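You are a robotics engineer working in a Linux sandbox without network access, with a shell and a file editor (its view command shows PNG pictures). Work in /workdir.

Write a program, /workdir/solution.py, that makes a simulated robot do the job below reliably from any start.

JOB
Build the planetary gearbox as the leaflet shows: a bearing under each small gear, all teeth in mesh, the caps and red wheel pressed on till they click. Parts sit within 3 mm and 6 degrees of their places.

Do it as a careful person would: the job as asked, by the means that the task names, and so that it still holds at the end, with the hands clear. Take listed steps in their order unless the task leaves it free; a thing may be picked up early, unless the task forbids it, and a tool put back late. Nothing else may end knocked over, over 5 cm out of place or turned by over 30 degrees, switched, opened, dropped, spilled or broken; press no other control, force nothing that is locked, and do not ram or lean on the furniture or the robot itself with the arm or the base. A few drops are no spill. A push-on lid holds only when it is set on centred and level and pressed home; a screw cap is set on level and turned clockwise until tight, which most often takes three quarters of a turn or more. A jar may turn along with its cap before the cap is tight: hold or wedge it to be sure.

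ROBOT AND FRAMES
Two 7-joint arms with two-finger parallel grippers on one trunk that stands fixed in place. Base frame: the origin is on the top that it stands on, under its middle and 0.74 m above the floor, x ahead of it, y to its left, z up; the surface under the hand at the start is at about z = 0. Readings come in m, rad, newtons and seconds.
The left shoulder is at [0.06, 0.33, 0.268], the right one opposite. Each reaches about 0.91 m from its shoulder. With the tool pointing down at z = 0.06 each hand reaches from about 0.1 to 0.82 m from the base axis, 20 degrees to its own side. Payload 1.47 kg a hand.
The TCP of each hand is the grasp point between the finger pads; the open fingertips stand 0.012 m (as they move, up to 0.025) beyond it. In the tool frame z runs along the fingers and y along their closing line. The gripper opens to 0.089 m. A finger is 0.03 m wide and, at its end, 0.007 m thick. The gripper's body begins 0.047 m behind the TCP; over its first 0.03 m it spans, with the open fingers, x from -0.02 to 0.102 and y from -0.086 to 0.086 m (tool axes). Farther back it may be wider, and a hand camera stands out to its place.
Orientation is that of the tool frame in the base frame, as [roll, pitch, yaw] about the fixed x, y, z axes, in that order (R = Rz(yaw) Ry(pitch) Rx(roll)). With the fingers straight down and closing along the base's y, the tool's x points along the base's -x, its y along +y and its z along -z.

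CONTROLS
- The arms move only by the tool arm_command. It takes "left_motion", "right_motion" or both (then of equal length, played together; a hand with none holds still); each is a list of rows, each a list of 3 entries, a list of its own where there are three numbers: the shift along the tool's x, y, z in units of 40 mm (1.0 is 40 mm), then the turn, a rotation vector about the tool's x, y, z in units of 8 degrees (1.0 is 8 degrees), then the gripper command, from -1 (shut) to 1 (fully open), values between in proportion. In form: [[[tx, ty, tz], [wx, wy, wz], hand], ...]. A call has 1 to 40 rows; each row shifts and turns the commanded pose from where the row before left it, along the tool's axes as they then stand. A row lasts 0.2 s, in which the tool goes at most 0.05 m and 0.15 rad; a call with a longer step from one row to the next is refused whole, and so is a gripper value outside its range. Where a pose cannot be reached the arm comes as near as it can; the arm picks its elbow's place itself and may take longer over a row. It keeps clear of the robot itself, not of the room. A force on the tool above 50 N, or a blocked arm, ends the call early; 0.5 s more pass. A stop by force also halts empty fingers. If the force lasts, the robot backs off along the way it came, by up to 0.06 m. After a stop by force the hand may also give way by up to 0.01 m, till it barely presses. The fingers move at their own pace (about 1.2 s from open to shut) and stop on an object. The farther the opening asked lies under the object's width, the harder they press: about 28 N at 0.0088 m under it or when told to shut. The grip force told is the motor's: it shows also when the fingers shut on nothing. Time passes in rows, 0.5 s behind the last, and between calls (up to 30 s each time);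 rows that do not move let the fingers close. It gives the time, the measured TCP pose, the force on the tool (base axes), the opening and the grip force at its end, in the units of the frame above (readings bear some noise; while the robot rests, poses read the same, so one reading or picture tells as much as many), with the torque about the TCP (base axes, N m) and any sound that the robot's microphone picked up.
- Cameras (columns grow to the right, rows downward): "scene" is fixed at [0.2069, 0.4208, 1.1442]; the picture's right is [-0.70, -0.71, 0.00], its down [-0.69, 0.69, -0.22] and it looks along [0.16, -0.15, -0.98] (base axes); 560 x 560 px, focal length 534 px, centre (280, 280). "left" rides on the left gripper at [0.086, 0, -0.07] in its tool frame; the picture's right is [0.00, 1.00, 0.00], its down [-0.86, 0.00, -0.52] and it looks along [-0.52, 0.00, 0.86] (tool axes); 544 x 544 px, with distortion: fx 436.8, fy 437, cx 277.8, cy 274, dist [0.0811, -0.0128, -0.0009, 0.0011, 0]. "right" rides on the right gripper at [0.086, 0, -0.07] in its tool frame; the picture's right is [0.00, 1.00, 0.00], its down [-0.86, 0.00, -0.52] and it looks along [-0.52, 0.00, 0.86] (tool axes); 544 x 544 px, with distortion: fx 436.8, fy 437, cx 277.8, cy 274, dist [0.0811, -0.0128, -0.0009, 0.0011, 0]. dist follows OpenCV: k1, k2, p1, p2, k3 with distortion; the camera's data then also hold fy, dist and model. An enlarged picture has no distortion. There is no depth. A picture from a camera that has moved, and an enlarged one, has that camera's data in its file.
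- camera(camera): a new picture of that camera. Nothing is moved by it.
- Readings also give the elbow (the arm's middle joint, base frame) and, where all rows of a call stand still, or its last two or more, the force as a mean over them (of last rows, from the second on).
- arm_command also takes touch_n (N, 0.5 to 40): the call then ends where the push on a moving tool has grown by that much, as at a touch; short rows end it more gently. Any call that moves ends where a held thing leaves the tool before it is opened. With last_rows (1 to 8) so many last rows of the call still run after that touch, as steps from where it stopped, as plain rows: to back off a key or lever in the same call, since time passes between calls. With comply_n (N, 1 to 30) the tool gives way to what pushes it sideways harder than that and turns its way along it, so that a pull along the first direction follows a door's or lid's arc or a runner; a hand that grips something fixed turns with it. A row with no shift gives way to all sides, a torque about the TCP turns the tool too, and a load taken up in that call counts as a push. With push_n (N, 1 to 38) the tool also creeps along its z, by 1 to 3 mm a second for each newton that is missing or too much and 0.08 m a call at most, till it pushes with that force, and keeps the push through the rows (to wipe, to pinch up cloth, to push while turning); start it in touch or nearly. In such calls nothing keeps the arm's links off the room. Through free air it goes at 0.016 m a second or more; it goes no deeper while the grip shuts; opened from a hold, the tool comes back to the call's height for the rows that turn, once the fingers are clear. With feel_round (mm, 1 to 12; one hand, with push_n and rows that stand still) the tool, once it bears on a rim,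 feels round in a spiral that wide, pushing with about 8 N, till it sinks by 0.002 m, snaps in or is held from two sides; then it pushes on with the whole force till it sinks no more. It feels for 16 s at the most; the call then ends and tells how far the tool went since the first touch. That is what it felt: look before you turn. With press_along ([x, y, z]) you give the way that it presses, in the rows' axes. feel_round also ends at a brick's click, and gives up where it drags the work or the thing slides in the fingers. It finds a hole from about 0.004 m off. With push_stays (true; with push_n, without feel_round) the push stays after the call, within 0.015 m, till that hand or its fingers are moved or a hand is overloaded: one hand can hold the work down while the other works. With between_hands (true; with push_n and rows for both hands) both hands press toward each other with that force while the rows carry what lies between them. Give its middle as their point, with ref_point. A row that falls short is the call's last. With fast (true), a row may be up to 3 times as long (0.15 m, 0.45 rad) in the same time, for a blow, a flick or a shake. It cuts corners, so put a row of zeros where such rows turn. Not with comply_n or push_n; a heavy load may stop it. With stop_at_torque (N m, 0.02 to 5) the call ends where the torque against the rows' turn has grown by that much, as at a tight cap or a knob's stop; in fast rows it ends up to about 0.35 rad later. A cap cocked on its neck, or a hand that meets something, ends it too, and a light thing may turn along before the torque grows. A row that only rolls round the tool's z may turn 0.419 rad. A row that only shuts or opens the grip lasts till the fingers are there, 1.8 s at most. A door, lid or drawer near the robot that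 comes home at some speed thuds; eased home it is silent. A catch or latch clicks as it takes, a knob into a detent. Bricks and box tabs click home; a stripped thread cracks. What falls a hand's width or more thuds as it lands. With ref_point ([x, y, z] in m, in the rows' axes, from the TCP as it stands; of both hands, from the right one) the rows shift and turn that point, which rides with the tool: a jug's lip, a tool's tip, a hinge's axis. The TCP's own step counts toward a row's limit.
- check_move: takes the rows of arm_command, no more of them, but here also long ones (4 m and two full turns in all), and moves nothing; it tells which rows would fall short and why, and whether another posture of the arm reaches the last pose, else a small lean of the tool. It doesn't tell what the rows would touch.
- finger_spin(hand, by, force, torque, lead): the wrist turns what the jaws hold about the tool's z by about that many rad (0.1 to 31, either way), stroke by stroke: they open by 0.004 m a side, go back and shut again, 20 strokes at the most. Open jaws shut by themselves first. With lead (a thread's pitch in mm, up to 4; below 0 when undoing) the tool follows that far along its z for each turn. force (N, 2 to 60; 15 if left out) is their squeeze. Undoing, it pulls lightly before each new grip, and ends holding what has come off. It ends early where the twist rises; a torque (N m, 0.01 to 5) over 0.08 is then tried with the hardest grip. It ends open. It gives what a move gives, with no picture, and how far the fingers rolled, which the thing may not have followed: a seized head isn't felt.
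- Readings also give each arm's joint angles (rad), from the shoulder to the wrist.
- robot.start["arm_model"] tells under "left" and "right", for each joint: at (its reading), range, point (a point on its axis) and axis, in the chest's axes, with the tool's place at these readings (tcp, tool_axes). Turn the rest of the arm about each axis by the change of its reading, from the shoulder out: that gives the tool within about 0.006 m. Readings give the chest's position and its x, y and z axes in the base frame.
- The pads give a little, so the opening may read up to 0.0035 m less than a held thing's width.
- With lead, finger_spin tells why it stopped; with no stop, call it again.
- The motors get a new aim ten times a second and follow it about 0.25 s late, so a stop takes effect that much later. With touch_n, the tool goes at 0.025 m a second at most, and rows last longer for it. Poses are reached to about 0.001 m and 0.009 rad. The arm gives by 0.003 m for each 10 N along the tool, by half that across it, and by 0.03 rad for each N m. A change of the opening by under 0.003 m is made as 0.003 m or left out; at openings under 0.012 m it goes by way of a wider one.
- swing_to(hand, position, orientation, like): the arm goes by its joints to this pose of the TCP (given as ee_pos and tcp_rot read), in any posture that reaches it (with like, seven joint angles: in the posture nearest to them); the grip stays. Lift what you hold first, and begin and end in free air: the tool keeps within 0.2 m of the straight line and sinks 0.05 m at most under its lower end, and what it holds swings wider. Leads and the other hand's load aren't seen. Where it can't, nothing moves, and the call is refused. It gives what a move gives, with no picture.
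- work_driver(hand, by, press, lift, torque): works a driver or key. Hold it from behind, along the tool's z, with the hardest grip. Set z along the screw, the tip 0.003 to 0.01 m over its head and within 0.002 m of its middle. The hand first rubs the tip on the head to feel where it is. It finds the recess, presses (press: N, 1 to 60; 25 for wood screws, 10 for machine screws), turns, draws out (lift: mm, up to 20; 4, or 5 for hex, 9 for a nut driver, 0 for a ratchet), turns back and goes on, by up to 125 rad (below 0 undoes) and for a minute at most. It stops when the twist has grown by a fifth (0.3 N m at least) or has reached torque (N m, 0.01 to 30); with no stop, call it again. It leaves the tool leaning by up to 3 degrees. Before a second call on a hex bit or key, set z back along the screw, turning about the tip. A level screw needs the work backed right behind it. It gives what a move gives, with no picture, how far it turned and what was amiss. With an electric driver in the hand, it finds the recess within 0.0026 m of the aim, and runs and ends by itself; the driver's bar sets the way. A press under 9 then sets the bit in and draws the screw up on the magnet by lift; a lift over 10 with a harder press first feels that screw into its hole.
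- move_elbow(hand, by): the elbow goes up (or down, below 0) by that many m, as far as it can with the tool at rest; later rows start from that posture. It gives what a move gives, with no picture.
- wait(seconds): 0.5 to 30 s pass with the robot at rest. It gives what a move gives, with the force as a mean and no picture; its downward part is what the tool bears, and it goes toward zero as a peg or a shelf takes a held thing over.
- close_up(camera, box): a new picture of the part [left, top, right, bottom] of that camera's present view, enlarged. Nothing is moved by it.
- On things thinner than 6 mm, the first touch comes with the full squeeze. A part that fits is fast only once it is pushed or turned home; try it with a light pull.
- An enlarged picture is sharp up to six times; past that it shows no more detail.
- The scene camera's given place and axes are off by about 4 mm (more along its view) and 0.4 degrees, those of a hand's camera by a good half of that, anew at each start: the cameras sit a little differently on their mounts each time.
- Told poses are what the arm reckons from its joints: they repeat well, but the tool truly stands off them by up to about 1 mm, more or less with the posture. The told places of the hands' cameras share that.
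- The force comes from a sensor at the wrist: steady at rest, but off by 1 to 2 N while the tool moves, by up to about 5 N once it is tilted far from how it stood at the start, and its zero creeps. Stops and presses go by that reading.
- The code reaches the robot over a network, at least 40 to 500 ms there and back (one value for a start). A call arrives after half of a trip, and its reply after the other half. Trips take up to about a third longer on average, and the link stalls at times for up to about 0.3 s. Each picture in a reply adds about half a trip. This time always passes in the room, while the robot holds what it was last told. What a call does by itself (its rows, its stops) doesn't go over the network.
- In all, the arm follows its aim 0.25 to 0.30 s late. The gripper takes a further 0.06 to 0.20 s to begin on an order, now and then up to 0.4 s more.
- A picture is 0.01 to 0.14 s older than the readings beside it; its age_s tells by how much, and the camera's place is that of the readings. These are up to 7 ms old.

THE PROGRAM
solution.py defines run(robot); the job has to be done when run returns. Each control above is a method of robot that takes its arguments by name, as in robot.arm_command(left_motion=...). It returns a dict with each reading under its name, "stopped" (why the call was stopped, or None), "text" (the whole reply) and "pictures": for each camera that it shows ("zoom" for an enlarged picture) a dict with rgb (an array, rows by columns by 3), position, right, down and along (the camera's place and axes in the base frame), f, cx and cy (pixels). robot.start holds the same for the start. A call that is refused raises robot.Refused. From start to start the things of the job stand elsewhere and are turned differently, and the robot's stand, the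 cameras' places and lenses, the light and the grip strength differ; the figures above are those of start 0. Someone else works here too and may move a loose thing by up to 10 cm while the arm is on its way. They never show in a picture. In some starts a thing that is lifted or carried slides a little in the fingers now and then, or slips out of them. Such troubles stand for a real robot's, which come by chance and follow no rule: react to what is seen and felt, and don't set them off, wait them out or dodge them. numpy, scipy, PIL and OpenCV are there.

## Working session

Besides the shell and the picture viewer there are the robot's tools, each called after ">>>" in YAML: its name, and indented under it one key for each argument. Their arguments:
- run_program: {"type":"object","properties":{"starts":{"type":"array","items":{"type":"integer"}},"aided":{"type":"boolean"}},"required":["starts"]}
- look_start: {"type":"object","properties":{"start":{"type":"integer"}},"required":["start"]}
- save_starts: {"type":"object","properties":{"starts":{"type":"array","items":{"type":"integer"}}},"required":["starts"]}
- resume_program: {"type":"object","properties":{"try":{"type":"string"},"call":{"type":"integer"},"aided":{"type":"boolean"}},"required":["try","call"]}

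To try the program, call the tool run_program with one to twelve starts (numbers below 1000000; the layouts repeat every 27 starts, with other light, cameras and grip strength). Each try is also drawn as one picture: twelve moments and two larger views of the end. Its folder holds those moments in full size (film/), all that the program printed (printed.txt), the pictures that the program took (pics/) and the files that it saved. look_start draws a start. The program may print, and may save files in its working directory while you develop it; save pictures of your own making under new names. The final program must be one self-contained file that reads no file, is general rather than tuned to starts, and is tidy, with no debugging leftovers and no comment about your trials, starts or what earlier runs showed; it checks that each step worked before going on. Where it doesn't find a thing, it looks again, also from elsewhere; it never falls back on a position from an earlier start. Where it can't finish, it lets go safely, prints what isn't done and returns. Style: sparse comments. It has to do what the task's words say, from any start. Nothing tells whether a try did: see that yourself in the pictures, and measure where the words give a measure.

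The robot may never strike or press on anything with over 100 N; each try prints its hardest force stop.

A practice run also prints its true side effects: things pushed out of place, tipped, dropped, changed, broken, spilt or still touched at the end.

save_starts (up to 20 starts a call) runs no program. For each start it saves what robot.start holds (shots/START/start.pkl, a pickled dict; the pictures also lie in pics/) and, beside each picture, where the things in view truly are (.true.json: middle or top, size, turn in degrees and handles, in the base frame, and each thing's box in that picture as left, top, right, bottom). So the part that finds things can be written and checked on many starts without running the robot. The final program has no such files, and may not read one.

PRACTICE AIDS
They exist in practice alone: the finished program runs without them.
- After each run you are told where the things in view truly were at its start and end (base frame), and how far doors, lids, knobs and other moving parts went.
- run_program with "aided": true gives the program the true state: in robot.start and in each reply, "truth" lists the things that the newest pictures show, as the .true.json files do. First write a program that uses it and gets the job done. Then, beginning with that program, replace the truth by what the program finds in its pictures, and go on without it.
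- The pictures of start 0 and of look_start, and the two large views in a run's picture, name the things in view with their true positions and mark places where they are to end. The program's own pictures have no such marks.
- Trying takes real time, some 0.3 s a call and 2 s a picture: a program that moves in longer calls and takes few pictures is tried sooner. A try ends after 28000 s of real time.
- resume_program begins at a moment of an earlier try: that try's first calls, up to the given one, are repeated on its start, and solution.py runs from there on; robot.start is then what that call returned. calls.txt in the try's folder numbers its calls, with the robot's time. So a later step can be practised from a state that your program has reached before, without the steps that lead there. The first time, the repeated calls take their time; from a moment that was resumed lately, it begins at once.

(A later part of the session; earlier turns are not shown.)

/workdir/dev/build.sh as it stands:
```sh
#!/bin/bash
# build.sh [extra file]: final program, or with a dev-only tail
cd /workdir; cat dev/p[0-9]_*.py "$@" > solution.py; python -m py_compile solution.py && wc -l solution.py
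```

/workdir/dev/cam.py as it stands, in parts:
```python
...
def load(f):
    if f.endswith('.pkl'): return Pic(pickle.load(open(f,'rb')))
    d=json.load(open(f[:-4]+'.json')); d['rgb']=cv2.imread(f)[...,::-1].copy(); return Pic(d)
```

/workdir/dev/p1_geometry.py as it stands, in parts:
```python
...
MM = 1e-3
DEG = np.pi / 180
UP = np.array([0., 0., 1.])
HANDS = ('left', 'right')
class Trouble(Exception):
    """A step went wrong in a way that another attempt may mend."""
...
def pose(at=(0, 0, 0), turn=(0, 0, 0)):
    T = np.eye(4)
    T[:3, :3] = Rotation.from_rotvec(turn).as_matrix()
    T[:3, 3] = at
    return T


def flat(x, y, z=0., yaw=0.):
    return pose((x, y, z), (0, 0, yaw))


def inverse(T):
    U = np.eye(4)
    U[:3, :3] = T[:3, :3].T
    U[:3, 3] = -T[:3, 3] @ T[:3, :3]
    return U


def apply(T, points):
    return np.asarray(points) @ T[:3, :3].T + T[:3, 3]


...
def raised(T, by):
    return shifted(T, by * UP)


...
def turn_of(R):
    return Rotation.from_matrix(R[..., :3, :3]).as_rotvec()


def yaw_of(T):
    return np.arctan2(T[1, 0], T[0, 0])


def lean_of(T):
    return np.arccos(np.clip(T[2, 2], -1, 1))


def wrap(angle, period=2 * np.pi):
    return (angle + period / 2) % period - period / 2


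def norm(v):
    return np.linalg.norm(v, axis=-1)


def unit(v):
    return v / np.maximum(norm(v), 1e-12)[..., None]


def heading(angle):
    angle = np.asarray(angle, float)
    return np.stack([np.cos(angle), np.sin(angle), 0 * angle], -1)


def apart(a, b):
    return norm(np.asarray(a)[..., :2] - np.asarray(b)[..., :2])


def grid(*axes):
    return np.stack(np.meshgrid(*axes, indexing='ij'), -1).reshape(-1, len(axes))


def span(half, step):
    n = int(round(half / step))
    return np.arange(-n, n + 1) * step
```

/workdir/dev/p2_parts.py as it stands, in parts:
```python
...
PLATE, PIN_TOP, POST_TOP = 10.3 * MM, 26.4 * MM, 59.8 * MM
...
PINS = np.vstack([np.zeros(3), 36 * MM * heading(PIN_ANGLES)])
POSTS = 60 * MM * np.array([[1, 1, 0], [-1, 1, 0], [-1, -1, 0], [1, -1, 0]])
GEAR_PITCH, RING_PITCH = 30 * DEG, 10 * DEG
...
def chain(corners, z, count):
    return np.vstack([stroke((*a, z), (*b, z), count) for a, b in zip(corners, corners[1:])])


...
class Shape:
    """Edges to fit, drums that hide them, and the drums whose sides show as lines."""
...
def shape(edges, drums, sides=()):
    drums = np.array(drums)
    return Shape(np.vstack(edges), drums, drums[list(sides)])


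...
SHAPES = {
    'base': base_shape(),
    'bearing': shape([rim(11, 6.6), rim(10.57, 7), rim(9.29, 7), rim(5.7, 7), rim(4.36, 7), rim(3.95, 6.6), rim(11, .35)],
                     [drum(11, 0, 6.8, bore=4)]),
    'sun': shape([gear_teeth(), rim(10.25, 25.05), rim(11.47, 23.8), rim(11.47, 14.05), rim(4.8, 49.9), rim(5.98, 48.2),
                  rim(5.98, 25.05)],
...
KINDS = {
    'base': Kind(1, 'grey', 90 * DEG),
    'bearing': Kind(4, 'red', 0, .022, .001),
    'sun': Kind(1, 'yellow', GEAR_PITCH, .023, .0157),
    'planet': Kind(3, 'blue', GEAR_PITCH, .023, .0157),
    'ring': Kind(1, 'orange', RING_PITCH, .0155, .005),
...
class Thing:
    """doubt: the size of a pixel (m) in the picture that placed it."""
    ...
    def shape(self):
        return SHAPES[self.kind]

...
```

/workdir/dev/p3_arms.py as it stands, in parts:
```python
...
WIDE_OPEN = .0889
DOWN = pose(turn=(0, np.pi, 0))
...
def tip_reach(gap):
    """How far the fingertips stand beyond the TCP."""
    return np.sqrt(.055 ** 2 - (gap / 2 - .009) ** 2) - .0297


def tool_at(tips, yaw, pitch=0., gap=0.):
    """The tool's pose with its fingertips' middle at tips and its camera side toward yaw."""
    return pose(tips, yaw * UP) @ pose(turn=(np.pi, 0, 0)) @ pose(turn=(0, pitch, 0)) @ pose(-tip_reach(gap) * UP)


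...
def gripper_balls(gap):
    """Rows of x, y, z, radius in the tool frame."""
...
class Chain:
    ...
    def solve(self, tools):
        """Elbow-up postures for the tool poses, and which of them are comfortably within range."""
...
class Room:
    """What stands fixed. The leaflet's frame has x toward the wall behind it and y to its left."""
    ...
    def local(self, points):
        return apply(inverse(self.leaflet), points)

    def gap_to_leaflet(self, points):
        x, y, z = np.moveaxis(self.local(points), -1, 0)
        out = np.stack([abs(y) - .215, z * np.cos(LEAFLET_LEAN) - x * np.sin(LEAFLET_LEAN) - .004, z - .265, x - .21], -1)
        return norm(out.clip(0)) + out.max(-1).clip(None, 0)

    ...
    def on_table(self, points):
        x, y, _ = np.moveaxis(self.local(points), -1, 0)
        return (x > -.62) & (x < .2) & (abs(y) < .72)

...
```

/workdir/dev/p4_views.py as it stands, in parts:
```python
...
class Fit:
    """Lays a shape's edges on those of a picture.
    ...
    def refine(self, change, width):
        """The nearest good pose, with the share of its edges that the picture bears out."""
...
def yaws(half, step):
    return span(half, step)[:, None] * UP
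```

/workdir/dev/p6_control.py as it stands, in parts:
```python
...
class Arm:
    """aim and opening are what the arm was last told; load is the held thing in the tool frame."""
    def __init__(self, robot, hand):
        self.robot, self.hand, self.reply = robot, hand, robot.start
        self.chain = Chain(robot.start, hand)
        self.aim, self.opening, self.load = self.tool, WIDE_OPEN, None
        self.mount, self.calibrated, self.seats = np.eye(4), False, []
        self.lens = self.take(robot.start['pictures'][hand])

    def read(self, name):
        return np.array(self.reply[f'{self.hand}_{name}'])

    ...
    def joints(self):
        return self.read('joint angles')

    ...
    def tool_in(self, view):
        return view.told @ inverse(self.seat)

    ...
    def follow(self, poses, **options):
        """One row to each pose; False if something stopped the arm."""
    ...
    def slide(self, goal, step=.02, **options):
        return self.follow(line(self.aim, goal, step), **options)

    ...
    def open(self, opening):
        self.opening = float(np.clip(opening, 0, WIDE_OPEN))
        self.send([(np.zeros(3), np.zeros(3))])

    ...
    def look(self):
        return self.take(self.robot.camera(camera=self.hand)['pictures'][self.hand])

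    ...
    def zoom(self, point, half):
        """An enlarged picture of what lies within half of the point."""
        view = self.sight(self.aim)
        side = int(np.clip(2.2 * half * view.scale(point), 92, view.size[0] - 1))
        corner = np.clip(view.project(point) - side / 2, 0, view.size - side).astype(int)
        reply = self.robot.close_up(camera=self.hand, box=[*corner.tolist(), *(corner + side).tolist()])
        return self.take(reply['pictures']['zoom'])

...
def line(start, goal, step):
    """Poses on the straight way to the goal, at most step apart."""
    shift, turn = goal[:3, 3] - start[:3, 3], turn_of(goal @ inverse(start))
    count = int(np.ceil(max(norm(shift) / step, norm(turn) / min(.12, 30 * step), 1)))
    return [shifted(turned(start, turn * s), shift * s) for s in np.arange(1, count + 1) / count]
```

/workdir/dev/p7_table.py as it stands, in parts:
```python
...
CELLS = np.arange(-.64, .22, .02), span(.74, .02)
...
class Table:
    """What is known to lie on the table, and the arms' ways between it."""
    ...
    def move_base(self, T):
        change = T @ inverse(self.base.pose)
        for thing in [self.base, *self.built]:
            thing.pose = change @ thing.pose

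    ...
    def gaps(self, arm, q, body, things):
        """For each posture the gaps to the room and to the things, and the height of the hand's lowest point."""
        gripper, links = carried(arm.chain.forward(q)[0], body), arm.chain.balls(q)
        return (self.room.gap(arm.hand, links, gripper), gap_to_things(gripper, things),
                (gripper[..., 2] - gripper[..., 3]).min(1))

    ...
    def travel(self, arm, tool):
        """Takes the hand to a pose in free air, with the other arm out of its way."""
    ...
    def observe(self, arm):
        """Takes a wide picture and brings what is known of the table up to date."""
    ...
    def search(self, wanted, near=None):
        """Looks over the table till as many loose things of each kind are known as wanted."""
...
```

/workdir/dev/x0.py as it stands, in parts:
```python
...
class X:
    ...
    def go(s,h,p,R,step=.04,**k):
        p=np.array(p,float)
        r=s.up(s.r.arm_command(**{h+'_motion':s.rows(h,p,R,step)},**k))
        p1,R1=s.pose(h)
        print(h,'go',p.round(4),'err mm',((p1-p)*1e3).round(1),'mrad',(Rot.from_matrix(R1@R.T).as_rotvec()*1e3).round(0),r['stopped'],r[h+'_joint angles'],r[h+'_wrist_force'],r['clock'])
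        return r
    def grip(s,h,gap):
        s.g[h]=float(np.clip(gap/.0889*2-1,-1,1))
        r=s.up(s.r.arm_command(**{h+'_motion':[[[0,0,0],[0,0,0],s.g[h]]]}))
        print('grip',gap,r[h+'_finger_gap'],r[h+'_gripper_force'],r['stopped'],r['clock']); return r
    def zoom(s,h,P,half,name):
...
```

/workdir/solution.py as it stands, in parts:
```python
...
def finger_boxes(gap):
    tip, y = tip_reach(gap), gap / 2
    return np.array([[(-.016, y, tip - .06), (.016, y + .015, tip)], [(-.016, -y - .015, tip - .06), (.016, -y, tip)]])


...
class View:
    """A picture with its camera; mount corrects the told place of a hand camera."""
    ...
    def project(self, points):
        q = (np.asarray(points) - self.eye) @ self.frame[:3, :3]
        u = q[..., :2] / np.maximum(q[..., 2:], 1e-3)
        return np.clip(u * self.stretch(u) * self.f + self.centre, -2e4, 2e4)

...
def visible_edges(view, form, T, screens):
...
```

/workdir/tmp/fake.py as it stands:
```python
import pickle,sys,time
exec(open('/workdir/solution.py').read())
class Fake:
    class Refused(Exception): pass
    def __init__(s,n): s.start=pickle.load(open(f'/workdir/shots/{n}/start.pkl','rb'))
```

```bash
cd /workdir; cat > dev/p8_skills.py <<'EOF'


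# ---------------------------------------------------------------- measuring

GOOD_FIT = .6
FIXED = 1e-6


def screens_for(table, arm, view, thing):
    near = [t for t in table.things(thing) if apart(t.middle, thing.middle) < t.shape.radius + thing.shape.radius + .06]
    return arm.screens(view) + [(t.pose, t.shape.drums) for t in near]


def own_turns(kind, half=None):
    """Turns about a thing's axis that are worth trying."""
    pitch = KINDS[kind].pitch
    return yaws(pitch / 2 if half is None else min(half, pitch / 2), .7 * MM / SHAPES[kind].radius)


def measure(table, arm, thing, reach=5 * MM, turn=None):
    """Fits a standing thing in an enlarged picture."""
    view = arm.zoom(thing.middle, np.hypot(thing.shape.radius, thing.shape.height / 2) + reach)
    screens, spin = screens_for(table, arm, view, thing), .3 if KINDS[thing.kind].pitch else FIXED
    if thing.kind == 'cover':
        leans = [(*lean, 0) for lean in grid(span(.1, .05), span(.1, .05))]
        rough, _ = Fit(view, thing.shape, thing.pose, (.005, .005, .004, .1, .1, spin), screens).solve(
            (.008, .008, 0), yaws(.1, .02), 1.5 * MM)
        return Fit(view, thing.shape, rough, (.003, .003, .004, .1, .1, spin), screens).solve((.002, .002, .003), leans, MM)
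    fit = Fit(view, thing.shape, thing.pose, (reach, reach, .5 * MM, .004, .004, spin), screens)
    return fit.solve((reach, reach, 0), own_turns(thing.kind, turn))


def measure_load(table, arm, view, reach):
    """Fits the held thing anew; it may have slid or swivelled between the pads."""
    tool, kind = arm.tool_in(view), arm.load.kind
    spin = .05 if KINDS[kind].pitch else FIXED
    fit = Fit(view, arm.load.shape, tool @ arm.load.pose, (reach, .7 * MM, reach, .01, .05, spin), arm.screens(view)[:1],
              tool[:3, :3], apply(tool, (tip_reach(arm.gap) - .003) * UP))
    turns = [turn + (0, swivel, 0) for turn in own_turns(kind, 30 * reach / (arm.load.shape.radius / .02))
             for swivel in span(30 * reach, .1)]
    T, quality = fit.solve((reach, .6 * MM, reach), turns)
    if quality > GOOD_FIT:
        arm.load.pose = inverse(tool) @ T
    return quality


def fit_base(table, arm, view, spread=(.003, .003, .7 * MM, .003, .003, .03)):
    base = table.base
    level = flat(*base.pose[:2, 3], 0, yaw_of(base.pose))
    return Fit(view, base.shape, level, spread, screens_for(table, arm, view, base)).solve((.004, .004, 0), yaws(.02, .01), MM)


def orient_base(table, arm, view):
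    """Finds the bare base's turn, of which only the pins tell the quarter."""
    base, spread = table.base, (.005, .005, .002, .005, .005, .1)
    rough, _ = Fit(view, base.shape, base.pose, spread, arm.screens(view)).solve((.012, .012, 0), yaws(.16, .02), 1.5 * MM)
    pins = Shape(base.shape.edges[norm(base.shape.edges[:, :2]) < .05], base.shape.drums, base.shape.sides[:4])
    quarters = [rough @ flat(0, 0, 0, i * np.pi / 2) for i in range(4)]
    quality = [Fit(view, pins, T, [MM] * 3 + [.003] * 3, arm.screens(view)).refine(np.zeros(6), .3 * MM)[0] for T in quarters]
    return quarters[np.argmax(quality)], max(quality)


def calibrate(table, arm, thing):
    """Looks at one thing from several sides; what does not agree is the error of the camera's mount."""
    large = thing.shape.radius > .05
    inward = unit((arm.chain.shoulder - thing.middle) * (1, 1, 0))
    for offset in (0, .04, -.04, .08, -.08, .13, -.13):
        tips = thing.middle * (1, 1, 0) + offset * inward + (.13 + abs(offset)) * UP
        tools = np.array([tool_at(tips, yaw, gap=WIDE_OPEN) for yaw in np.arange(24) * 15 * DEG])
        q, fine = arm.chain.solve(tools)
        fine &= table.gaps(arm, q, arm.body(), [])[0] > .025
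        if fine.sum() >= 10:
            break
    else:
        return
    order = np.flatnonzero(fine)[np.argsort(q[fine, 6] * -np.sign(arm.joints[6] + 1e-9))]
    seen = []
    for i in order[np.linspace(0, len(order) - 1, 5).astype(int)[:4 + (len(order) < 20)]]:
        table.travel(arm, tools[i])
        view = arm.look() if large else arm.zoom(thing.middle, thing.shape.radius + .015)
        spread = (.005, .005, .004, .02, .02, .05 if KINDS[thing.kind].pitch else FIXED)
        T, quality = Fit(view, thing.shape, thing.pose, spread, screens_for(table, arm, view, thing)).solve(
            (.007, .007, 0), own_turns(thing.kind, .03), MM)
        if quality > GOOD_FIT:
            seen.append((view.told, inverse(view.frame) @ T))

    def misfit(x):
        mount, true = pose(x[:3], x[3:6]), thing.pose @ pose(x[6:9], x[9:])
        errors = [inverse(true) @ told @ mount @ T for told, T in seen]
        return np.r_[np.ravel([(E[:3, 3] / (.2 * MM), turn_of(E) * large / .002) for E in errors]),
                     x[:3] / .002, x[3:6] / .004, (true[2, 3] - thing.pose[2, 3]) / (.5 * MM), x[9:] / (.004, .004, 1)]

    if len(seen) >= 3:
        x = least_squares(misfit, np.zeros(12), x_scale=MM).x
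        arm.mount, arm.calibrated = pose(x[:3], x[3:6]), True
        thing.pose = thing.pose @ pose(x[6:9], (0, 0, x[11]))
        log('calibrated', arm.hand, thing.kind, len(seen), x / MM, 'rms', np.sqrt((misfit(x) ** 2).mean()))


# ---------------------------------------------------------------- ways to hold a thing

HOVER = .085


@dataclass
class Hold:
    """The tool in the thing's frame, the width between the pads, and the turn after which the hold repeats."""
    tool: np.ndarray
    width: float
    step: float

    def tools(self, T):
        return np.array([T @ flat(0, 0, 0, a) @ self.tool for a in np.arange(0, 2 * np.pi - 1e-6, self.step)])


def holds(kind, pitch):
    """pitch: the tool's lean about its closing line, which dips one corner of the fingers."""
    dip, spec = .016 * abs(np.sin(pitch)), KINDS[kind]
    width, tips, top = spec.width, spec.tips + dip, min(SHAPES[kind].height, .025)
    step = spec.pitch if kind in ('sun', 'planet', 'ring', 'cover') else 15 * DEG
    if kind in ('sun', 'planet') and tips > .021:
        width, tips, top = .04, .001 + dip, .014
    if kind in ('bearing', 'cover'):
        tips = max(spec.tips, dip - .002)
    if tips > top - .003:
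        return []
    if kind == 'ring':
        wall = (.066 - width / 2) * heading(5 * DEG) + tips * UP
        return [Hold(tool_at(wall, side * 90 * DEG + 5 * DEG, pitch, width), width, step) for side in (-1, 1)]
    return [Hold(tool_at(tips * UP, 15 * DEG * (width == .04), pitch, width), width, step)]


def hover_over(tool, T):
    """The tool raised till the thing at T would be clear of all that stands on the table."""
    return raised(tool, HOVER - T[2, 3] + (.02 if T[2, 3] > .03 else 0))


def best_tool(table, arm, hold, T, but, slack, near=None):
    """The roomiest way for the arm to apply the hold to a thing at T: a score and the tool's pose, or None."""
    tools = hold.tools(T)
    if near is not None:
        tools = tools[norm(turn_of(tools @ inverse(near))) < max(.6 * hold.step, .4)]
    if not len(tools) or apart(T[:3, 3], arm.chain.shoulder) > 1:
        return None
    q, fine = arm.chain.solve(np.concatenate([tools, [hover_over(tool, T) for tool in tools]]))
    fine = fine.reshape(2, -1).all(0) & (abs(np.subtract(*q.reshape(2, -1, 7))).max(1) < 1)
    if not fine.any():
        return None
    q = q.reshape(2, -1, 7)[:, fine]
    body = gripper_balls(min(hold.width + slack, WIDE_OPEN))
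    room, things, _ = (g.reshape(2, -1).min(0) for g in table.gaps(arm, q.reshape(-1, 7), body, table.things(but)))
    floor = table.gaps(arm, q[0], body[body[:, 2] < -.02], [])[2]
    score = np.minimum(room / .035, 1) + np.minimum(things / .005, 1) - .03 * abs(q[1, :, 6])
    if near is not None:
        score -= .3 * norm(turn_of(tools[fine] @ inverse(near)))
    score[(room < .006) | (things < .3 * MM) | (floor < .008)] = -1
    return (score.max(), tools[fine][score.argmax()]) if score.max() > -1 else None


PICK_SLACK, PLACE_SLACK = .013, .005
PITCHES = np.array([0, 15, -15, 30, -30, 45, -45]) * DEG


def pickers(table, thing, pitches):
    for pitch, arm in itertools.product(pitches, table.arms):
        for hold in holds(thing.kind, pitch):
            found = best_tool(table, arm, hold, thing.pose, thing, PICK_SLACK)
            if found:
                yield arm, hold, *found


def free_spots(table, thing, count=25):
    """Bare places with room for the thing and the fingers, nearest the way to the base first."""
    need = thing.shape.radius + .035
    size = 2 * int(np.ceil(need / .02)) + 1
    bare = cv2.erode(table.bare.reshape(len(CELLS[0]), -1).astype(np.uint8), cv2.getStructuringElement(cv2.MORPH_ELLIPSE, (size, size)))
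    spots = table.cells[bare.ravel() > 0]
    for other in table.things(thing):
        spots = spots[apart(spots, other.middle) > need + other.shape.radius + (.03 if other is table.base else 0)]
    spots = spots[np.argsort(apart(spots, table.base.middle) + .5 * apart(spots, thing.middle))]
    chosen = []
    for spot in spots:
        if len(chosen) < count and all(apart(spot, other) > .045 for other in chosen):
            chosen.append(spot)
    return chosen


def plan(table, things, target):
    """Which thing an arm takes and how; and a spot to set it down on first, if no hold serves for both ends."""
    for pitches in (PITCHES[:1], PITCHES[1:3], PITCHES[3:]):
        kind = things[0].kind
        finishers = [(arm, hold, found[0]) for pitch in pitches for arm in table.arms for hold in holds(kind, pitch)
                     if (found := best_tool(table, arm, hold, target, None, PLACE_SLACK))]
        direct = [(score + found[0], thing, arm, hold, found[1]) for thing in things for arm, hold, score in finishers
                  if (found := best_tool(table, arm, hold, thing.pose, thing, PICK_SLACK))]
        if direct:
            return *max(direct, key=lambda d: d[0] - .2 * apart(d[2].aim[:3, 3], d[1].middle))[1:], None
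        for thing in things if finishers else ():
            for arm, hold, _, tool in pickers(table, thing, PITCHES):
                for spot in free_spots(table, thing):
                    T = flat(*spot[:2], 0, yaw_of(thing.pose))
                    if (best_tool(table, arm, hold, T, thing, PICK_SLACK) or [0])[0] > 1.7 and any(
                            (best_tool(table, a, h, T, thing, PICK_SLACK) or [0])[0] > 1.7 for a, h, _ in finishers):
                        return thing, arm, hold, tool, T
    raise Trouble(f'no way to bring a {things[0].kind} to its place')


# ---------------------------------------------------------------- taking and setting

def pick(table, arm, thing, hold, tool):
    arm.open(hold.width + PICK_SLACK)
    table.travel(arm, hover_over(tool, thing.pose))
    expected = thing.middle
    table.observe(arm)
    if thing not in table.loose or apart(thing.middle, expected) > .025:
        raise Trouble(f'the {thing.kind} is no longer there')
    T, quality = measure(table, arm, thing)
    log('measured', thing.kind, Thing(thing.kind, T).middle / MM, 'yaw', yaw_of(T) / DEG, 'lean', lean_of(T) / DEG, 'q', quality)
    if quality < GOOD_FIT:
        table.loose.remove(thing)
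        raise Trouble(f'what looked like a {thing.kind} is none')
    thing.pose = T
    if not arm.calibrated:
        here = arm.aim
        calibrate(table, arm, thing)
        table.travel(arm, here)
    found = best_tool(table, arm, hold, thing.pose, thing, PICK_SLACK, arm.aim)
    if not found:
        raise Trouble(f'no room to take the {thing.kind}')
    tool = found[1]
    above = raised(tool, thing.shape.height + .006)
    arm.follow(line(arm.aim, above, .01)[:-1])
    arm.follow(line(arm.aim, above, .004) + line(above, tool, .003), touch_n=6)
    short = (arm.tool - tool)[2, 3]
    log('down', arm.reply['stopped'], short / MM, arm.read('wrist_force'))
    if short > .003:
        arm.slide(hover_over(arm.aim, thing.pose))
        raise Trouble(f'the fingers met something above the {thing.kind}')
    arm.open(0)
    log('closed', arm.gap / MM, arm.read('gripper_force'), arm.read('wrist_force'))
    if not -.005 < arm.gap - hold.width < .003:
        arm.open(hold.width + PICK_SLACK)
        arm.slide(hover_over(arm.aim, thing.pose))
        raise Trouble(f'the {thing.kind} is not between the fingers')
    table.loose.remove(thing)
    arm.load = Thing(thing.kind, inverse(arm.aim) @ thing.pose)
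    clear = raised(arm.aim, .012)
    arm.follow(line(arm.aim, clear, .004) + line(clear, hover_over(arm.aim, thing.pose), .015))
    check_load(arm, hold)


def check_load(arm, hold):
    if arm.gap < hold.width - .006:
        kind, arm.load = arm.load.kind, None
        raise Trouble(f'the {kind} has slipped out')


def let_go(arm, hold, T, slack):
    arm.open(hold.width + slack)
    arm.load = None
    clear = raised(arm.aim, .015)
    arm.follow(line(arm.aim, clear, .005) + line(clear, hover_over(arm.aim, T), .015))


def carry(table, arm, hold, T, slack):
    found = best_tool(table, arm, hold, T, None, slack)
    if not found:
        raise Trouble(f'no room for the {arm.load.kind}')
    table.travel(arm, hover_over(found[1], T))
    check_load(arm, hold)


def tool_for(arm, T):
    """The tool's pose that brings the load to T, or to the nearest pose that is as good."""
    now, pitch = arm.aim @ arm.load.pose, KINDS[arm.load.kind].pitch
    off = yaw_of(now) - yaw_of(T)
    spin = off - wrap(off, pitch) if pitch and arm.load.kind != 'wheel' else off
    return T @ flat(0, 0, 0, spin) @ inverse(arm.load.pose)


def set_down(table, arm, hold, T):
    carry(table, arm, hold, T, PICK_SLACK)
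    view = table.observe(arm)
    measure_load(table, arm, view, .005)
    kind = arm.load.kind
    T = flat(*T[:2, 3], 0, yaw_of(arm.aim @ arm.load.pose))
    tool = tool_for(arm, T)
    arm.slide(raised(tool, .03), .012)
    arm.follow(line(arm.aim, raised(tool, .005), .004) + line(raised(tool, .005), raised(tool, -.002), .0015), touch_n=5)
    let_go(arm, hold, T, PICK_SLACK)
    table.loose.append(Thing(kind, T, .001))


def locate_base(table, arm):
    view = arm.look()
    T, quality = fit_base(table, arm, view)
    change = inverse(table.base.pose) @ T
    log('base', change[:3, 3] / MM, turn_of(change) / MM, 'q', quality)
    if quality < GOOD_FIT:
        raise Trouble('the base is not where it was')
    table.move_base(T)
    return view


def insert(table, arm, hold, place, entry):
    """Sets the load into its place (in the base's frame); entry is the height at which it first may touch."""
    kind = arm.load.kind
    carry(table, arm, hold, table.base.pose @ place, PLACE_SLACK)
    view = locate_base(table, arm)
    before = arm.load.pose
    quality = measure_load(table, arm, view, .005)
    log('in hand', (arm.load.pose - before)[:3, 3] / MM, turn_of(arm.load.pose @ inverse(before)) / DEG, 'q', quality)
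    target = table.base.pose @ place
    depth = entry + .003 - place[2, 3]
    arm.slide(raised(tool_for(arm, target), depth + .002), .008)
    held = Thing(kind, arm.aim @ arm.load.pose)
    view = arm.zoom(held.middle, np.hypot(held.shape.radius, held.shape.height / 2) + .004)
    before = arm.load.pose
    quality = measure_load(table, arm, view, .0015)
    log('in hand', (arm.load.pose - before)[:3, 3] / MM, turn_of(arm.load.pose @ inverse(before)) / DEG, 'q', quality,
        'wander', (arm.tool_in(view) - arm.aim)[:3, 3] / MM)
    tool = tool_for(arm, target)
    start = raised(tool, depth)
    arm.follow(line(arm.aim, start, .002) + line(start, raised(tool, -.004), .0015), touch_n=8)
    log('lowered', arm.reply['stopped'], (arm.tool - tool)[:3, 3] / MM, arm.read('wrist_force'), arm.reply['text'][:300])
    if kind in ('cap', 'wheel'):
        for i in range(3):
            arm.slide(raised(arm.aim, -.006), .001, touch_n=15)
            log('pushed', arm.reply['stopped'], (arm.tool - tool)[:3, 3] / MM, arm.read('wrist_force'), arm.reply['text'])
            if arm.read('wrist_force')[2] > 32:
                break
    part = Thing(kind, arm.tool @ arm.load.pose)
    let_go(arm, hold, target, PLACE_SLACK)
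    part.pose = target @ flat(0, 0, 0, yaw_of(part.pose) - yaw_of(target))
    view = arm.zoom(part.middle, np.hypot(part.shape.radius, part.shape.height / 2) + .004)
    spin = .1 if KINDS[kind].pitch else FIXED
    T, quality = Fit(view, part.shape, part.pose, (.5 * MM, .5 * MM, .004, .02, .02, spin), screens_for(table, arm, view, part)).solve(
        (.6 * MM, .6 * MM, .006), own_turns(kind, .1))
    change = inverse(part.pose) @ T
    log('seated', change[:3, 3] / MM, turn_of(change) / DEG, 'q', quality)
    part.pose = part.pose @ flat(0, 0, 0, yaw_of(change))
    table.built.append(part)
EOF
cat > dev/p9_job.py <<'EOF'


# ---------------------------------------------------------------- the job

SHOULDER, GEAR_SEAT = 13.35 * MM, 13.35 * MM
COVER_SEAT = PLATE + SHAPES['spacer'].height
COVER_TOP = COVER_SEAT + SHAPES['cover'].height
SHAFT_TOP = GEAR_SEAT + SHAPES['sun'].height

# In the leaflet's order: the kind, where it sits on the base, and the height at which it first may touch.
STEPS = ([('bearing', p + SHOULDER * UP, PIN_TOP) for p in PINS]
         + [('sun', GEAR_SEAT * UP, PIN_TOP)]
         + [('planet', p + GEAR_SEAT * UP, GEAR_SEAT + .014) for p in PINS[1:]]
         + [('ring', PLATE * UP, GEAR_SEAT + .014)]
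         + [('spacer', p + PLATE * UP, POST_TOP) for p in POSTS]
         + [('cover', COVER_SEAT * UP, SHAFT_TOP)]
         + [('cap', p + COVER_TOP * UP, POST_TOP) for p in POSTS]
         + [('wheel', COVER_TOP * UP, SHAFT_TOP)])


def mesh_turn(table, kind):
    """The turn on the base at which a gear's teeth meet the gaps of those already there."""
    turns = lambda other: np.array([yaw_of(t.pose) - yaw_of(table.base.pose) for t in table.built if t.kind == other])
    if kind == 'planet':
        return GEAR_PITCH / 2 - turns('sun')[0]
    if kind == 'ring':
        return np.angle(np.exp(12j * turns('planet')).mean()) / 36 + RING_PITCH / 2
    return GEAR_PITCH / 2 if kind == 'sun' else 0.


def prepare(table):
    table.search({kind: spec.count for kind, spec in KINDS.items()})
    for arm in sorted(table.arms, key=lambda a: abs(apart(a.chain.shoulder, table.base.middle) - .42)):
        if not any(a.calibrated for a in table.arms):
            tools = np.array([tool_at(table.base.middle + .12 * UP, yaw) for yaw in np.arange(12) * 30 * DEG])
            q, fine = arm.chain.solve(tools)
            room = np.minimum(table.gaps(arm, q, arm.body(), [])[0], .04) - .002 * abs(q - arm.joints)[:, 6]
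            table.travel(arm, tools[np.argmax(room + fine)])
            table.base.pose, quality = orient_base(table, arm, table.observe(arm))
            log('base', table.base.middle / MM, yaw_of(table.base.pose) / DEG, quality)
        calibrate(table, arm, table.base)


def run(robot):
    table = Table(robot)
    prepare(table)
    for kind, at, entry in STEPS:
        for attempt in range(4):
            try:
                log('----', kind, attempt)
                table.search({kind: 1})
                place = flat(*at, mesh_turn(table, kind))
                thing, arm, hold, tool, spot = plan(table, [t for t in table.loose if t.kind == kind], table.base.pose @ place)
                log('plan', arm.hand, thing.middle / MM, spot is not None, 'pitch', lean_of(tool @ DOWN) / DEG)
                pick(table, arm, thing, hold, tool)
                if spot is not None:
                    set_down(table, arm, hold, spot)
                    continue
                insert(table, arm, hold, place, entry)
                break
            except Trouble as trouble:
                log('TROUBLE', trouble)
                if any(arm.load for arm in table.arms):
                    return
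        else:
            return
EOF
cat > dev/e_log.py <<'EOF'


import pickle, time
_log, _pics, _t0, _state = open('log.txt', 'w'), [], time.time(), {'clock': 0, 'calls': 0, 'truth': []}


def log(*items):
    text = ' '.join(np.array2string(np.asarray(i), precision=2, suppress_small=True, separator=',', floatmode='fixed').replace(' ', '')
                    if isinstance(i, (float, np.ndarray, np.floating)) else str(i) for i in items)
    _log.write(f"[{_state['calls']} {_state['clock']:.0f}s p{len(_pics)}] {text}\n")
    _log.flush()
    if 'TROUBLE' in text:
        print(_state['calls'], text[:150])


class _Spy:
    def __init__(self, robot):
        self._robot = robot
        self.start, self.Refused = robot.start, robot.Refused

    def __getattr__(self, name):
        def call(**k):
            r = getattr(self._robot, name)(**k)
            _state['calls'] += 1
            _state['clock'] = r.get('clock', _state['clock'])
            for picture in (r.get('pictures') or {}).values():
                _pics.append(_state['calls'])
                pickle.dump(dict(picture, truth=r.get('truth'), last=_state.get('last')), open(f'p{len(_pics):03d}.pkl', 'wb'))
            if name in ('arm_command', 'swing_to'):
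                _state['last'] = {key: v for key, v in r.items() if key not in ('pictures', 'truth')}
                if r['stopped'] and 'touch' not in r['stopped']:
                    log('STOP', name, r['stopped'])
            return r
        return call


_run = run


def run(robot):
    pickle.dump(robot.start, open('start.pkl', 'wb'))
    try:
        _run(_Spy(robot))
    finally:
        log('end', round(time.time() - _t0))
EOF
dev/build.sh dev/e_log.py
cat > tmp/t_plan.py <<'EOF'
import os; os.chdir('/workdir/tmp')
exec(open('fake.py').read())
import json,glob
NAMES={'gearbox base':'base','ball bearing':'bearing','sun gear':'sun','planet gear':'planet','ring gear':'ring','spacer':'spacer','cover frame':'cover','locking cap':'cap','drive wheel':'wheel'}
leaf=pickle.load(open('../dev/leaf.pkl','rb'))
def world(s):
    r=Fake(s); T=Table.__new__(Table); T.arms=[Arm(r,h) for h in HANDS]; T.robot=r
    L=flat(leaf[s][0],leaf[s][1],0,leaf[s][2]); T.room=Room(L,{a.hand:a.chain for a in T.arms}); T.cells=apply(L,grid(*CELLS,[0]))
    x=T.room.local(T.cells); T.bare=T.room.on_table(T.cells)&(x[:,0]>-.55)&(T.room.gap_to_leaflet(T.cells)>.01)
    for d in T.room.drums: T.bare&=apart(T.cells,d)>d[2]+.02
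    tt={(t['name'],tuple(t['centre'])):t for f in glob.glob(f'/workdir/shots/{s}/pics/*.true.json') for t in json.load(open(f))['things'] if t['name'] in NAMES}
    th=[Thing(NAMES[t['name']],flat(*t['centre'][:2],max(0,t['centre'][2]-SHAPES[NAMES[t['name']]].height/2),t['yaw']*DEG)) for t in tt.values()]
    T.base=[t for t in th if t.kind=='base'][0]; T.loose=[t for t in th if t.kind!='base']; T.built=[]
    for t in th:
        if t.kind=='cover': T.bare&=apart(T.cells,t.middle)>.1
        if t.kind=='bearing': T.bare&=apart(T.cells,t.middle)>.03
    return T
for s in map(int,sys.argv[1:]):
    T=world(s); out=[]; t0=time.time()
    for kind,at,entry in STEPS:
        place=flat(*at,mesh_turn(T,kind)); things=[t for t in T.loose if t.kind==kind]; w='?'
        if things:
            w=''
            try:
                for i in range(3):
                    thing,arm,hold,tool,spot=plan(T,things,T.base.pose@place)
                    p=round(lean_of(tool@DOWN)/DEG); w+=arm.hand[0]+(str(p) if p else '')
                    if spot is None: break
                    thing.pose=spot
                T.loose.remove(thing)
            except Trouble as e: w+='FAIL'
        out.append(w); T.built.append(Thing(kind,T.base.pose@place))
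    print(s,' '.join(out),round(time.time()-t0),flush=True)
EOF
(python tmp/t_plan.py $(seq 0 13) > tmp/o1.txt 2>&1 &  python tmp/t_plan.py $(seq 14 26) > tmp/o2.txt 2>&1; wait); cat tmp/o1.txt tmp/o2.txt
```

```text
1590 solution.py
0 l l l l l l l l15l l r r r l15r r l15r ? ? ? ? 3
1 l l lr l l l lr l l r r r15 l45r r r ? ? ? ? 3
2 l l r l l r l30r l30r l r r l l r l ? ? ? ? 2
3 l l l l l15r l r r15r l r r l ? r r r ? ? ? 2
4 l l l l l l l ? l r r r l15r r r l15l ? ? ? 3
5 l l r r l l lr l15l r r r r r15 r l15r ? ? ? ? 3
6 l l lr l l30r l lr ? l l r r r r r r ? ? ? 3
7 r l r l l l l l l r r l15r r15r r r ? ? ? ? 3
8 r r r r r15r l l FAIL l l l l l r l ? ? ? ? 2
9 l l l l r r l r15l l r r r l r r ? ? ? ? 2
10 l l l l l l l l30r l r r r ? r r r ? ? ? 2
11 l l l l l r l l l r l l l l lr ? ? ? ? 2
12 r l r l l l l r l r l r r15r r r ? ? ? ? 2
13 l l l l l l r r l l r r r r r ? ? ? ? 2
14 l l l l r l l r l r r l r r r ? ? ? ? 2
15 l l l l l15l l l r r r r l r r r ? ? ? ? 2
16 l l l l l l l l15l l r r l30l ? r r r ? ? ? 2
17 l r r l l l l l15r r r r r l15r r l ? ? ? ? 2
18 l l l l l l l r l r r ? ? r r r r ? ? 2
19 l l l l l l l l l r l l l15l r r ? ? ? ? 2
20 l l l l r l l15l ? l r r r r15r r r r15r ? ? ? 3
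21 l l l l r l l l15l l r r r ? r r r ? ? ? 2
22 l l l l l l l r r r r l r r r ? ? ? ? 2
23 r r r r r l r l15l l l l l30l l15l l l ? ? ? ? 3
24 l l l l l l l l l r r l ? r r r15r ? ? ? 2
25 r r r l l l l l l r l l r15r r l ? ? ? ? 2
26 l l r l l l l l l r r r15r ? r l r15l ? ? ? 3
```

>>> run_program:
  starts: [22]
  aided: true

```text
start 22: the program ran to its end; ended at 352 s after 213 calls; force stops 0; side effects: none; picture: runs/010_start22/film.png
truly, at the start (base frame, m): gearbox base middle [0.293, 0.053, 0.03], turned 94.0 degrees; ball bearing middle [0.394, 0.35, 0.016], turned -114.0 degrees; ball bearing middle [0.378, 0.313, 0.016], turned -114.0 degrees; ball bearing middle [0.362, 0.276, 0.016], turned -114.0 degrees; ball bearing middle [0.346, 0.24, 0.016], turned -114.0 degrees; sun gear middle [0.369, 0.448, 0.025], turned -76.0 degrees; planet gear middle [0.26, 0.322, 0.013], turned -176.0 degrees; planet gear middle [0.473, 0.353, 0.013], turned 68.0 degrees; planet gear middle [0.283, 0.435, 0.013], turned 29.0 degrees; ring gear middle [0.085, 0.161, 0.008], turned 89.0 degrees; spacer middle [0.121, -0.061, 0.015], turned -65.0 degrees; spacer middle [0.422, -0.242, 0.015], turned -40.0 degrees; spacer middle [0.249, -0.268, 0.015], turned -143.0 degrees; spacer middle [0.136, -0.118, 0.015], turned 153.0 degrees; cover frame middle [0.28, -0.14, 0.014], turned -90.0 degrees; locking cap middle [0.424, -0.131, 0.008], turned -107.0 degrees
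truly, at the end (base frame, m): gearbox base middle [0.293, 0.055, 0.03], turned 94.0 degrees; ball bearing middle [0.309, 0.087, 0.018], turned 161.0 degrees; sun gear middle [0.294, 0.055, 0.039], turned -132.0 degrees; planet gear middle [0.26, 0.322, 0.013], turned -176.0 degrees; planet gear middle [0.258, 0.053, 0.037], turned 71.0 degrees; planet gear middle [0.314, 0.025, 0.027], turned -55.0 degrees; ring gear middle [0.085, 0.161, 0.008], turned 89.0 degrees; spacer middle [0.121, -0.061, 0.015], turned -65.0 degrees; spacer middle [0.422, -0.242, 0.015], turned -40.0 degrees; spacer middle [0.136, -0.118, 0.015], turned 153.0 degrees; locking cap middle [0.049, -0.112, 0.008], turned -126.0 degrees; locking cap middle [0.36, -0.322, 0.008], turned 176.0 degrees; locking cap middle [0.472, -0.361, 0.008], turned -75.0 degrees; drive wheel middle [0.362, -0.257, 0.009], turned 45.0 degrees; bearing holder middle [0.37, 0.295, 0.009], turned -114.0 degrees; leaflet middle [0.577, 0.038, 0.133], turned -87.0 degrees
175 TROUBLE what looked like a planet is none
189 TROUBLE what looked like a planet is none
199 TROUBLE what looked like a planet is none
213 TROUBLE what looked like a planet is none
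```

```bash
cd /workdir; cut -c1-260 runs/010_start22/log.txt | head -70
```

```text
[33 67s p10] base [298.04,50.57,29.13] 95.23 0.57
[44 82s p15] base [290.90,52.99,31.96] 94.14 0.75
[52 93s p19] calibrated left base 4 [0.06,1.28,0.92,-1.91,0.45,0.27,1.03,-2.02,0.01,-0.45,-1.71,-0.21] rms 3.91
[52 93s p19] ---- bearing 0
[52 93s p19] plan left [351.10,246.86,15.40] False pitch 0.00
[56 97s p21] measured bearing [345.35,240.74,17.45] yaw -0.00 lean 0.14 q 0.93
[58 102s p21] down None -0.12 [-0.30,-0.20,0.10]
[59 104s p21] closed 21.60 27.80 [-0.10,-0.20,0.30]
[62 108s p22] base [0.01,0.27,-2.94] [-1.89,-0.41,1.10] q 0.71
[62 108s p22] in hand [-0.93,-0.10,-0.47] [-0.01,-0.42,-0.00] q 0.93
[64 110s p23] in hand [-0.02,-0.04,0.05] [-0.05,0.24,0.00] q 0.88 wander [0.25,1.26,0.15]
[65 114s p23] STOP arm_command stopped in row 14 (left hand): the force on the tool changed by as much as was asked; the commanded pose now lies on the row's line, as far along as the tool got
[65 114s p23] lowered stopped in row 14 (left hand): the force on the tool changed by as much as was asked; the commanded pose now lies on the row's line, as far along as the tool got [0.39,0.70,2.92] [-0.30,-0.40,1.10] clock: 114.2
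left_ee_pos: [0.2936, 0.0543, 0.042]
left_tcp_rot: [-3.14, -0.005, -0.452]
left_wrist_force: [-0.3, -0.4, 1.1]
left_wrist_torque: [0.04, -0.02, 0.01]
left_finger_gap: 0.0216
left_gripper_force: 27.9
left_joint angles: [0.82, 0.028, 0.047, 2.646, -0.012, 0.464, 0.428]
left_elbow: [0.0999
[68 118s p24] seated [-1.00,1.05,3.19] [0.03,0.03,-0.00] q 0.83
[68 118s p24] ---- bearing 0
[68 118s p24] plan left [360.84,277.36,15.40] False pitch 0.00
[72 122s p26] measured bearing [361.24,277.64,17.54] yaw -0.00 lean 0.12 q 0.93
[74 126s p26] down None -0.40 [-0.20,0.10,-0.10]
[75 128s p26] closed 22.10 28.20 [-0.30,0.20,0.10]
[78 132s p27] base [1.24,-0.37,2.83] [1.56,-0.37,-0.41] q 0.90
[78 132s p27] in hand [-0.35,-0.19,-0.34] [-0.05,-0.42,-0.00] q 0.93
[80 134s p28] in hand [0.18,-0.05,-0.18] [0.04,0.44,0.00] q 0.88 wander [-0.49,0.26,-0.45]
[81 138s p28] STOP arm_command stopped in row 16 (left hand): the force on the tool changed by as much as was asked; the commanded pose now lies on the row's line, as far along as the tool got
[81 138s p28] lowered stopped in row 16 (left hand): the force on the tool changed by as much as was asked; the commanded pose now lies on the row's line, as far along as the tool got [-0.01,-0.56,0.15] [-0.50,0.40,1.10] clock: 138.4
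left_ee_pos: [0.257, 0.0519, 0.042]
left_tcp_rot: [-3.142, 0.0, -0.45]
left_wrist_force: [-0.5, 0.4, 1.1]
left_wrist_torque: [-0.04, -0.04, 0.01]
left_finger_gap: 0.0221
left_gripper_force: 27.8
left_joint angles: [0.909, -0.028, 0.045, 2.714, 0.002, 0.456, 0.503]
left_elbow: [0.085, 0.
[84 142s p29] seated [0.06,0.04,0.41] [0.19,0.04,0.00] q 0.92
[84 142s p29] ---- bearing 0
[84 142s p29] plan left [376.90,314.03,15.40] False pitch 0.00
[88 145s p31] measured bearing [377.32,314.16,17.61] yaw 0.00 lean 0.15 q 0.93
[90 150s p31] down None -0.28 [-0.50,-0.10,0.30]
[91 151s p31] closed 22.10 28.40 [-0.40,-0.10,0.50]
[94 155s p32] base [0.01,0.05,-2.22] [-2.24,3.80,2.04] q 0.69
[94 155s p32] in hand [-0.51,-0.24,-0.11] [0.06,-0.62,0.00] q 0.93
[96 158s p33] in hand [0.36,-0.04,-0.37] [0.07,0.54,0.00] q 0.88 wander [0.25,0.39,-0.40]
[97 162s p33] STOP arm_command stopped in row 16 (left hand): the force on the tool changed by as much as was asked; the commanded pose now lies on the row's line, as far along as the tool got
[97 162s p33] lowered stopped in row 16 (left hand): the force on the tool changed by as much as was asked; the commanded pose now lies on the row's line, as far along as the tool got [0.35,-0.27,2.37] [-0.40,-0.20,0.60] clock: 161.7
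left_ee_pos: [0.3132, 0.0253, 0.0421]
left_tcp_rot: [-3.14, -0.005, -0.972]
left_wrist_force: [-0.4, -0.2, 0.6]
left_wrist_torque: [0.0, -0.04, -0.01]
left_finger_gap: 0.0216
left_gripper_force: 27.6
left_joint angles: [0.834, 0.12, 0.042, 2.524, -0.012, 0.492, -0.086]
left_elbow: [0.11
[100 165s p34] seated [-0.24,0.16,2.58] [-0.07,0.18,-0.00] q 0.89
[100 165s p34] ---- bearing 0
[100 165s p34] plan left [393.00,350.60,15.40] False pitch 0.00
[104 169s p36] measured bearing [393.18,350.38,17.84] yaw 0.00 lean 0.15 q 0.94
[106 175s p36] down None 0.29 [-0.40,0.20,0.20]
[107 176s p36] closed 22.10 27.90 [-0.40,0.10,0.50]
[110 180s p37] base [0.22,0.15,2.18] [2.14,-3.88,-1.66] q 0.88
[110 180s p37] in hand [-0.08,-0.27,0.62] [0.04,-0.38,0.00] q 0.92
[112 183s p38] in hand [0.17,-0.00,-0.14] [-0.02,0.45,0.00] q 0.90 wander [0.09,0.33,-0.18]
[113 187s p38] STOP arm_command stopped in row 16 (left hand): the force on the tool changed by as much as was asked; the commanded pose now lies on the row's line, as far along as the tool got
[113 187s p38] lowered stopped in row 16 (left hand): the force on the tool changed by as much as was asked; the commanded pose now lies on the row's line, as far along as the tool got [0.58,-0.15,0.40] [-0.40,-0.10,1.10] clock: 187.2
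```

```bash
cd /workdir; cat > dev/insp.py <<'EOF'
import pickle,sys,time
exec(open('/workdir/solution.py').read().split("\nimport pickle, time")[0])
def log(*a): print(*a)
np.set_printoptions(linewidth=200,precision=2,suppress=True)
def pic(run,n): return pickle.load(open(f'/workdir/runs/{run}/p{n:03d}.pkl','rb'))
def overlay(v,form,T,screens=(),up=1):
    im=cv2.resize(v.rgb,None,fx=up,fy=up,interpolation=cv2.INTER_CUBIC)
    e=visible_edges(v,form,T,screens)
    for p in (v.project(apply(T,e[:,:3]))+.5)*up-.5: cv2.circle(im,tuple(np.rint(p*4).astype(int)),3,(0,255,0),-1,shift=2)
    return im
def show(ims,cols=3):
    ims=list(ims)
    while len(ims)%cols: ims.append(ims[0]*0)
    cv2.imwrite('/workdir/tmp/a.png',np.vstack([np.hstack(ims[i:i+cols]) for i in range(0,len(ims),cols)])[...,::-1])
def tool_of(p):
    l=p['last']; h=min(HANDS,key=lambda h:norm(np.array(l[h+'_ee_pos'])-p['position']))
    return pose(l[h+'_ee_pos'],Rotation.from_euler('xyz',l[h+'_tcp_rot']).as_rotvec()),l[h+'_finger_gap']
def fingers(p):
    T,g=tool_of(p); return [(T,finger_boxes(g))]
EOF
cat > tmp/i1.py <<'EOF'
exec(open('dev/insp.py').read())
ims=[]
for n in (11,12,13,14,16,17,18,19):
    p=pic('010_start22',n); v=View(p)
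    for z in (0,.002):
        T,q=Fit(v,SHAPES['base'],flat(.293,.053,z,94*DEG),(.005,.005,.004,.02,.02,.05),fingers(p)).solve((.007,.007,0),yaws(.03,.01),MM)
        print(n,T[:3,3]/MM,turn_of(T@flat(0,0,0,-94*DEG))/MM,round(q,2),end=' | ')
    print(v.eye)
    if n in (11,16): ims.append(overlay(v,SHAPES['base'],T,fingers(p),2)[:800,100:1000])
show(ims,2)
EOF
python tmp/i1.py; grep -n "" runs/010_start22/log.txt | grep "\[.*p[0-9]*\]" | tail -42 | grep -v STOP| cut -c1-40,180-300 | head -0; grep "^\[" runs/010_start22/log.txt | grep -v STOP | sed 's/stopped in row \([0-9]*\).*tool got/row \1/' | tail -42 | cut -c1-150
```

```text
11 [294.08  50.7   -0.44] [11.48  9.04 -8.24] 0.59 | 11 [295.53  50.06   2.7 ] [-2.6  -8.3   0.61] 0.62 | [ 0.28 -0.03  0.21]
12 [298.11  54.64  -0.19] [-0.94  0.85  7.34] 0.67 | 12 [298.16  54.14   1.34] [-4.05 -3.    3.07] 0.67 | [0.37 0.01 0.21]
13 [294.57  58.35   0.41] [-0.51 -3.68  9.29] 0.66 | 13 [294.75  58.16   3.17] [-3.6  -6.85  7.45] 0.68 | [0.36 0.11 0.21]
14 [293.19  56.9   -0.23] [ -2.18 -16.65 -24.44] 0.56 | 14 [290.6   53.37   3.06] [-21.44  12.25 -11.91] 0.56 | [0.26 0.13 0.21]
16 [290.9   54.99   2.62] [2.26 2.51 2.42] 0.84 | 16 [290.9   54.99   2.62] [2.25 2.59 2.41] 0.84 | [0.22 0.1  0.21]
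17 [291.54  52.67   2.78] [0.35 2.13 2.25] 0.86 | 17 [291.53  52.67   2.77] [0.23 2.28 2.3 ] 0.86 | [ 0.23 -0.01  0.21]
18 [293.97  52.71   2.78] [0.96 0.05 1.48] 0.88 | 18 [293.96  52.71   2.77] [0.98 0.21 1.53] 0.88 | [ 0.33 -0.02  0.21]
19 [294.76  54.7    2.99] [ 3.98 -1.15  2.82] 0.9 | 19 [294.76  54.7    3.  ] [ 3.95 -1.2   2.88] 0.9 | [0.37 0.08 0.21]
[128 211s p42] base [-0.15,0.08,-0.04] [0.11,0.58,0.53] q 0.91
[128 211s p42] in hand [0.45,-0.21,-0.33] [-0.01,-0.04,0.22] q 0.82
[130 215s p43] in hand [0.36,-0.01,-0.16] [-0.03,0.24,-0.08] q 0.82 wander [-0.35,0.67,0.59]
[131 220s p43] lowered row 16 [0.00,0.20,0.44] [0.00,-0.10,1.20] clock: 219.5
[134 223s p44] seated [-0.51,0.03,0.76] [0.14,-0.02,0.15] q 0.92
[134 223s p44] ---- planet 0
[134 223s p44] plan left [473.52,353.82,12.40] False pitch 0.00
[139 228s p46] measured planet [471.82,353.79,14.41] yaw 7.82 lean 0.10 q 0.90
[141 235s p46] down None 0.25 [-0.40,-0.20,0.50]
[142 236s p46] closed 22.10 27.60 [-0.30,0.00,0.50]
[145 240s p47] base [-0.05,-0.24,-0.06] [0.12,-0.13,-0.42] q 0.92
[145 240s p47] in hand [-1.12,-0.35,0.31] [0.17,-0.31,-0.37] q 0.86
[147 244s p48] in hand [0.31,0.03,-0.32] [-0.12,-0.01,-0.15] q 0.84 wander [0.02,0.91,-0.32]
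[148 247s p48] lowered row 12 [0.49,0.26,10.08] [-0.20,0.00,0.40] clock: 246.8
[151 250s p49] seated [-0.16,0.48,1.86] [-0.47,-0.13,5.88] q 0.35
[151 250s p49] ---- planet 0
[151 250s p49] plan left [282.30,437.25,12.40] False pitch 0.00
[156 255s p51] measured planet [281.77,435.56,14.34] yaw -1.09 lean 0.10 q 0.89
[158 261s p51] down None 0.61 [-0.10,0.20,0.70]
[159 262s p51] closed 22.80 27.70 [-0.20,0.30,0.70]
[163 268s p52] base [0.07,-0.17,-0.39] [0.76,1.83,-0.16] q 0.77
[163 268s p52] in hand [-0.95,-0.34,0.48] [0.15,-0.44,0.29] q 0.87
[165 271s p53] in hand [0.27,-0.01,-0.30] [-0.06,-0.05,-0.07] q 0.86 wander [-0.33,0.64,0.05]
[166 275s p53] lowered row 16 [0.71,-0.09,0.83] [-0.30,0.10,0.90] clock: 275.4
[169 279s p54] seated [0.00,0.43,1.15] [0.13,0.16,0.05] q 0.91
[169 279s p54] ---- planet 0
[169 279s p54] plan right [261.59,333.15,12.40] False pitch 0.00
[175 288s p56] measured planet [258.84,324.26,13.24] yaw 5.06 lean 0.14 q 0.50
[175 288s p56] TROUBLE what looked like a planet is none
[175 288s p56] ---- planet 1
[183 304s p59] plan right [256.71,324.28,12.40] False pitch 0.00
[189 312s p61] measured planet [258.90,325.13,13.38] yaw 4.70 lean 0.25 q 0.50
[189 312s p61] TROUBLE what looked like a planet is none
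[189 312s p61] ---- planet 2
[194 322s p63] plan right [257.91,321.35,12.40] False pitch 0.00
[199 327s p65] measured planet [259.02,324.93,13.02] yaw -9.58 lean 0.05 q 0.50
[199 327s p65] TROUBLE what looked like a planet is none
[199 327s p65] ---- planet 3
[207 343s p68] plan right [256.87,324.27,12.40] False pitch 0.00
[213 351s p70] measured planet [258.36,324.92,13.61] yaw 3.02 lean 0.27 q 0.49
[213 351s p70] TROUBLE what looked like a planet is none
[213 351s p70] end 329
```

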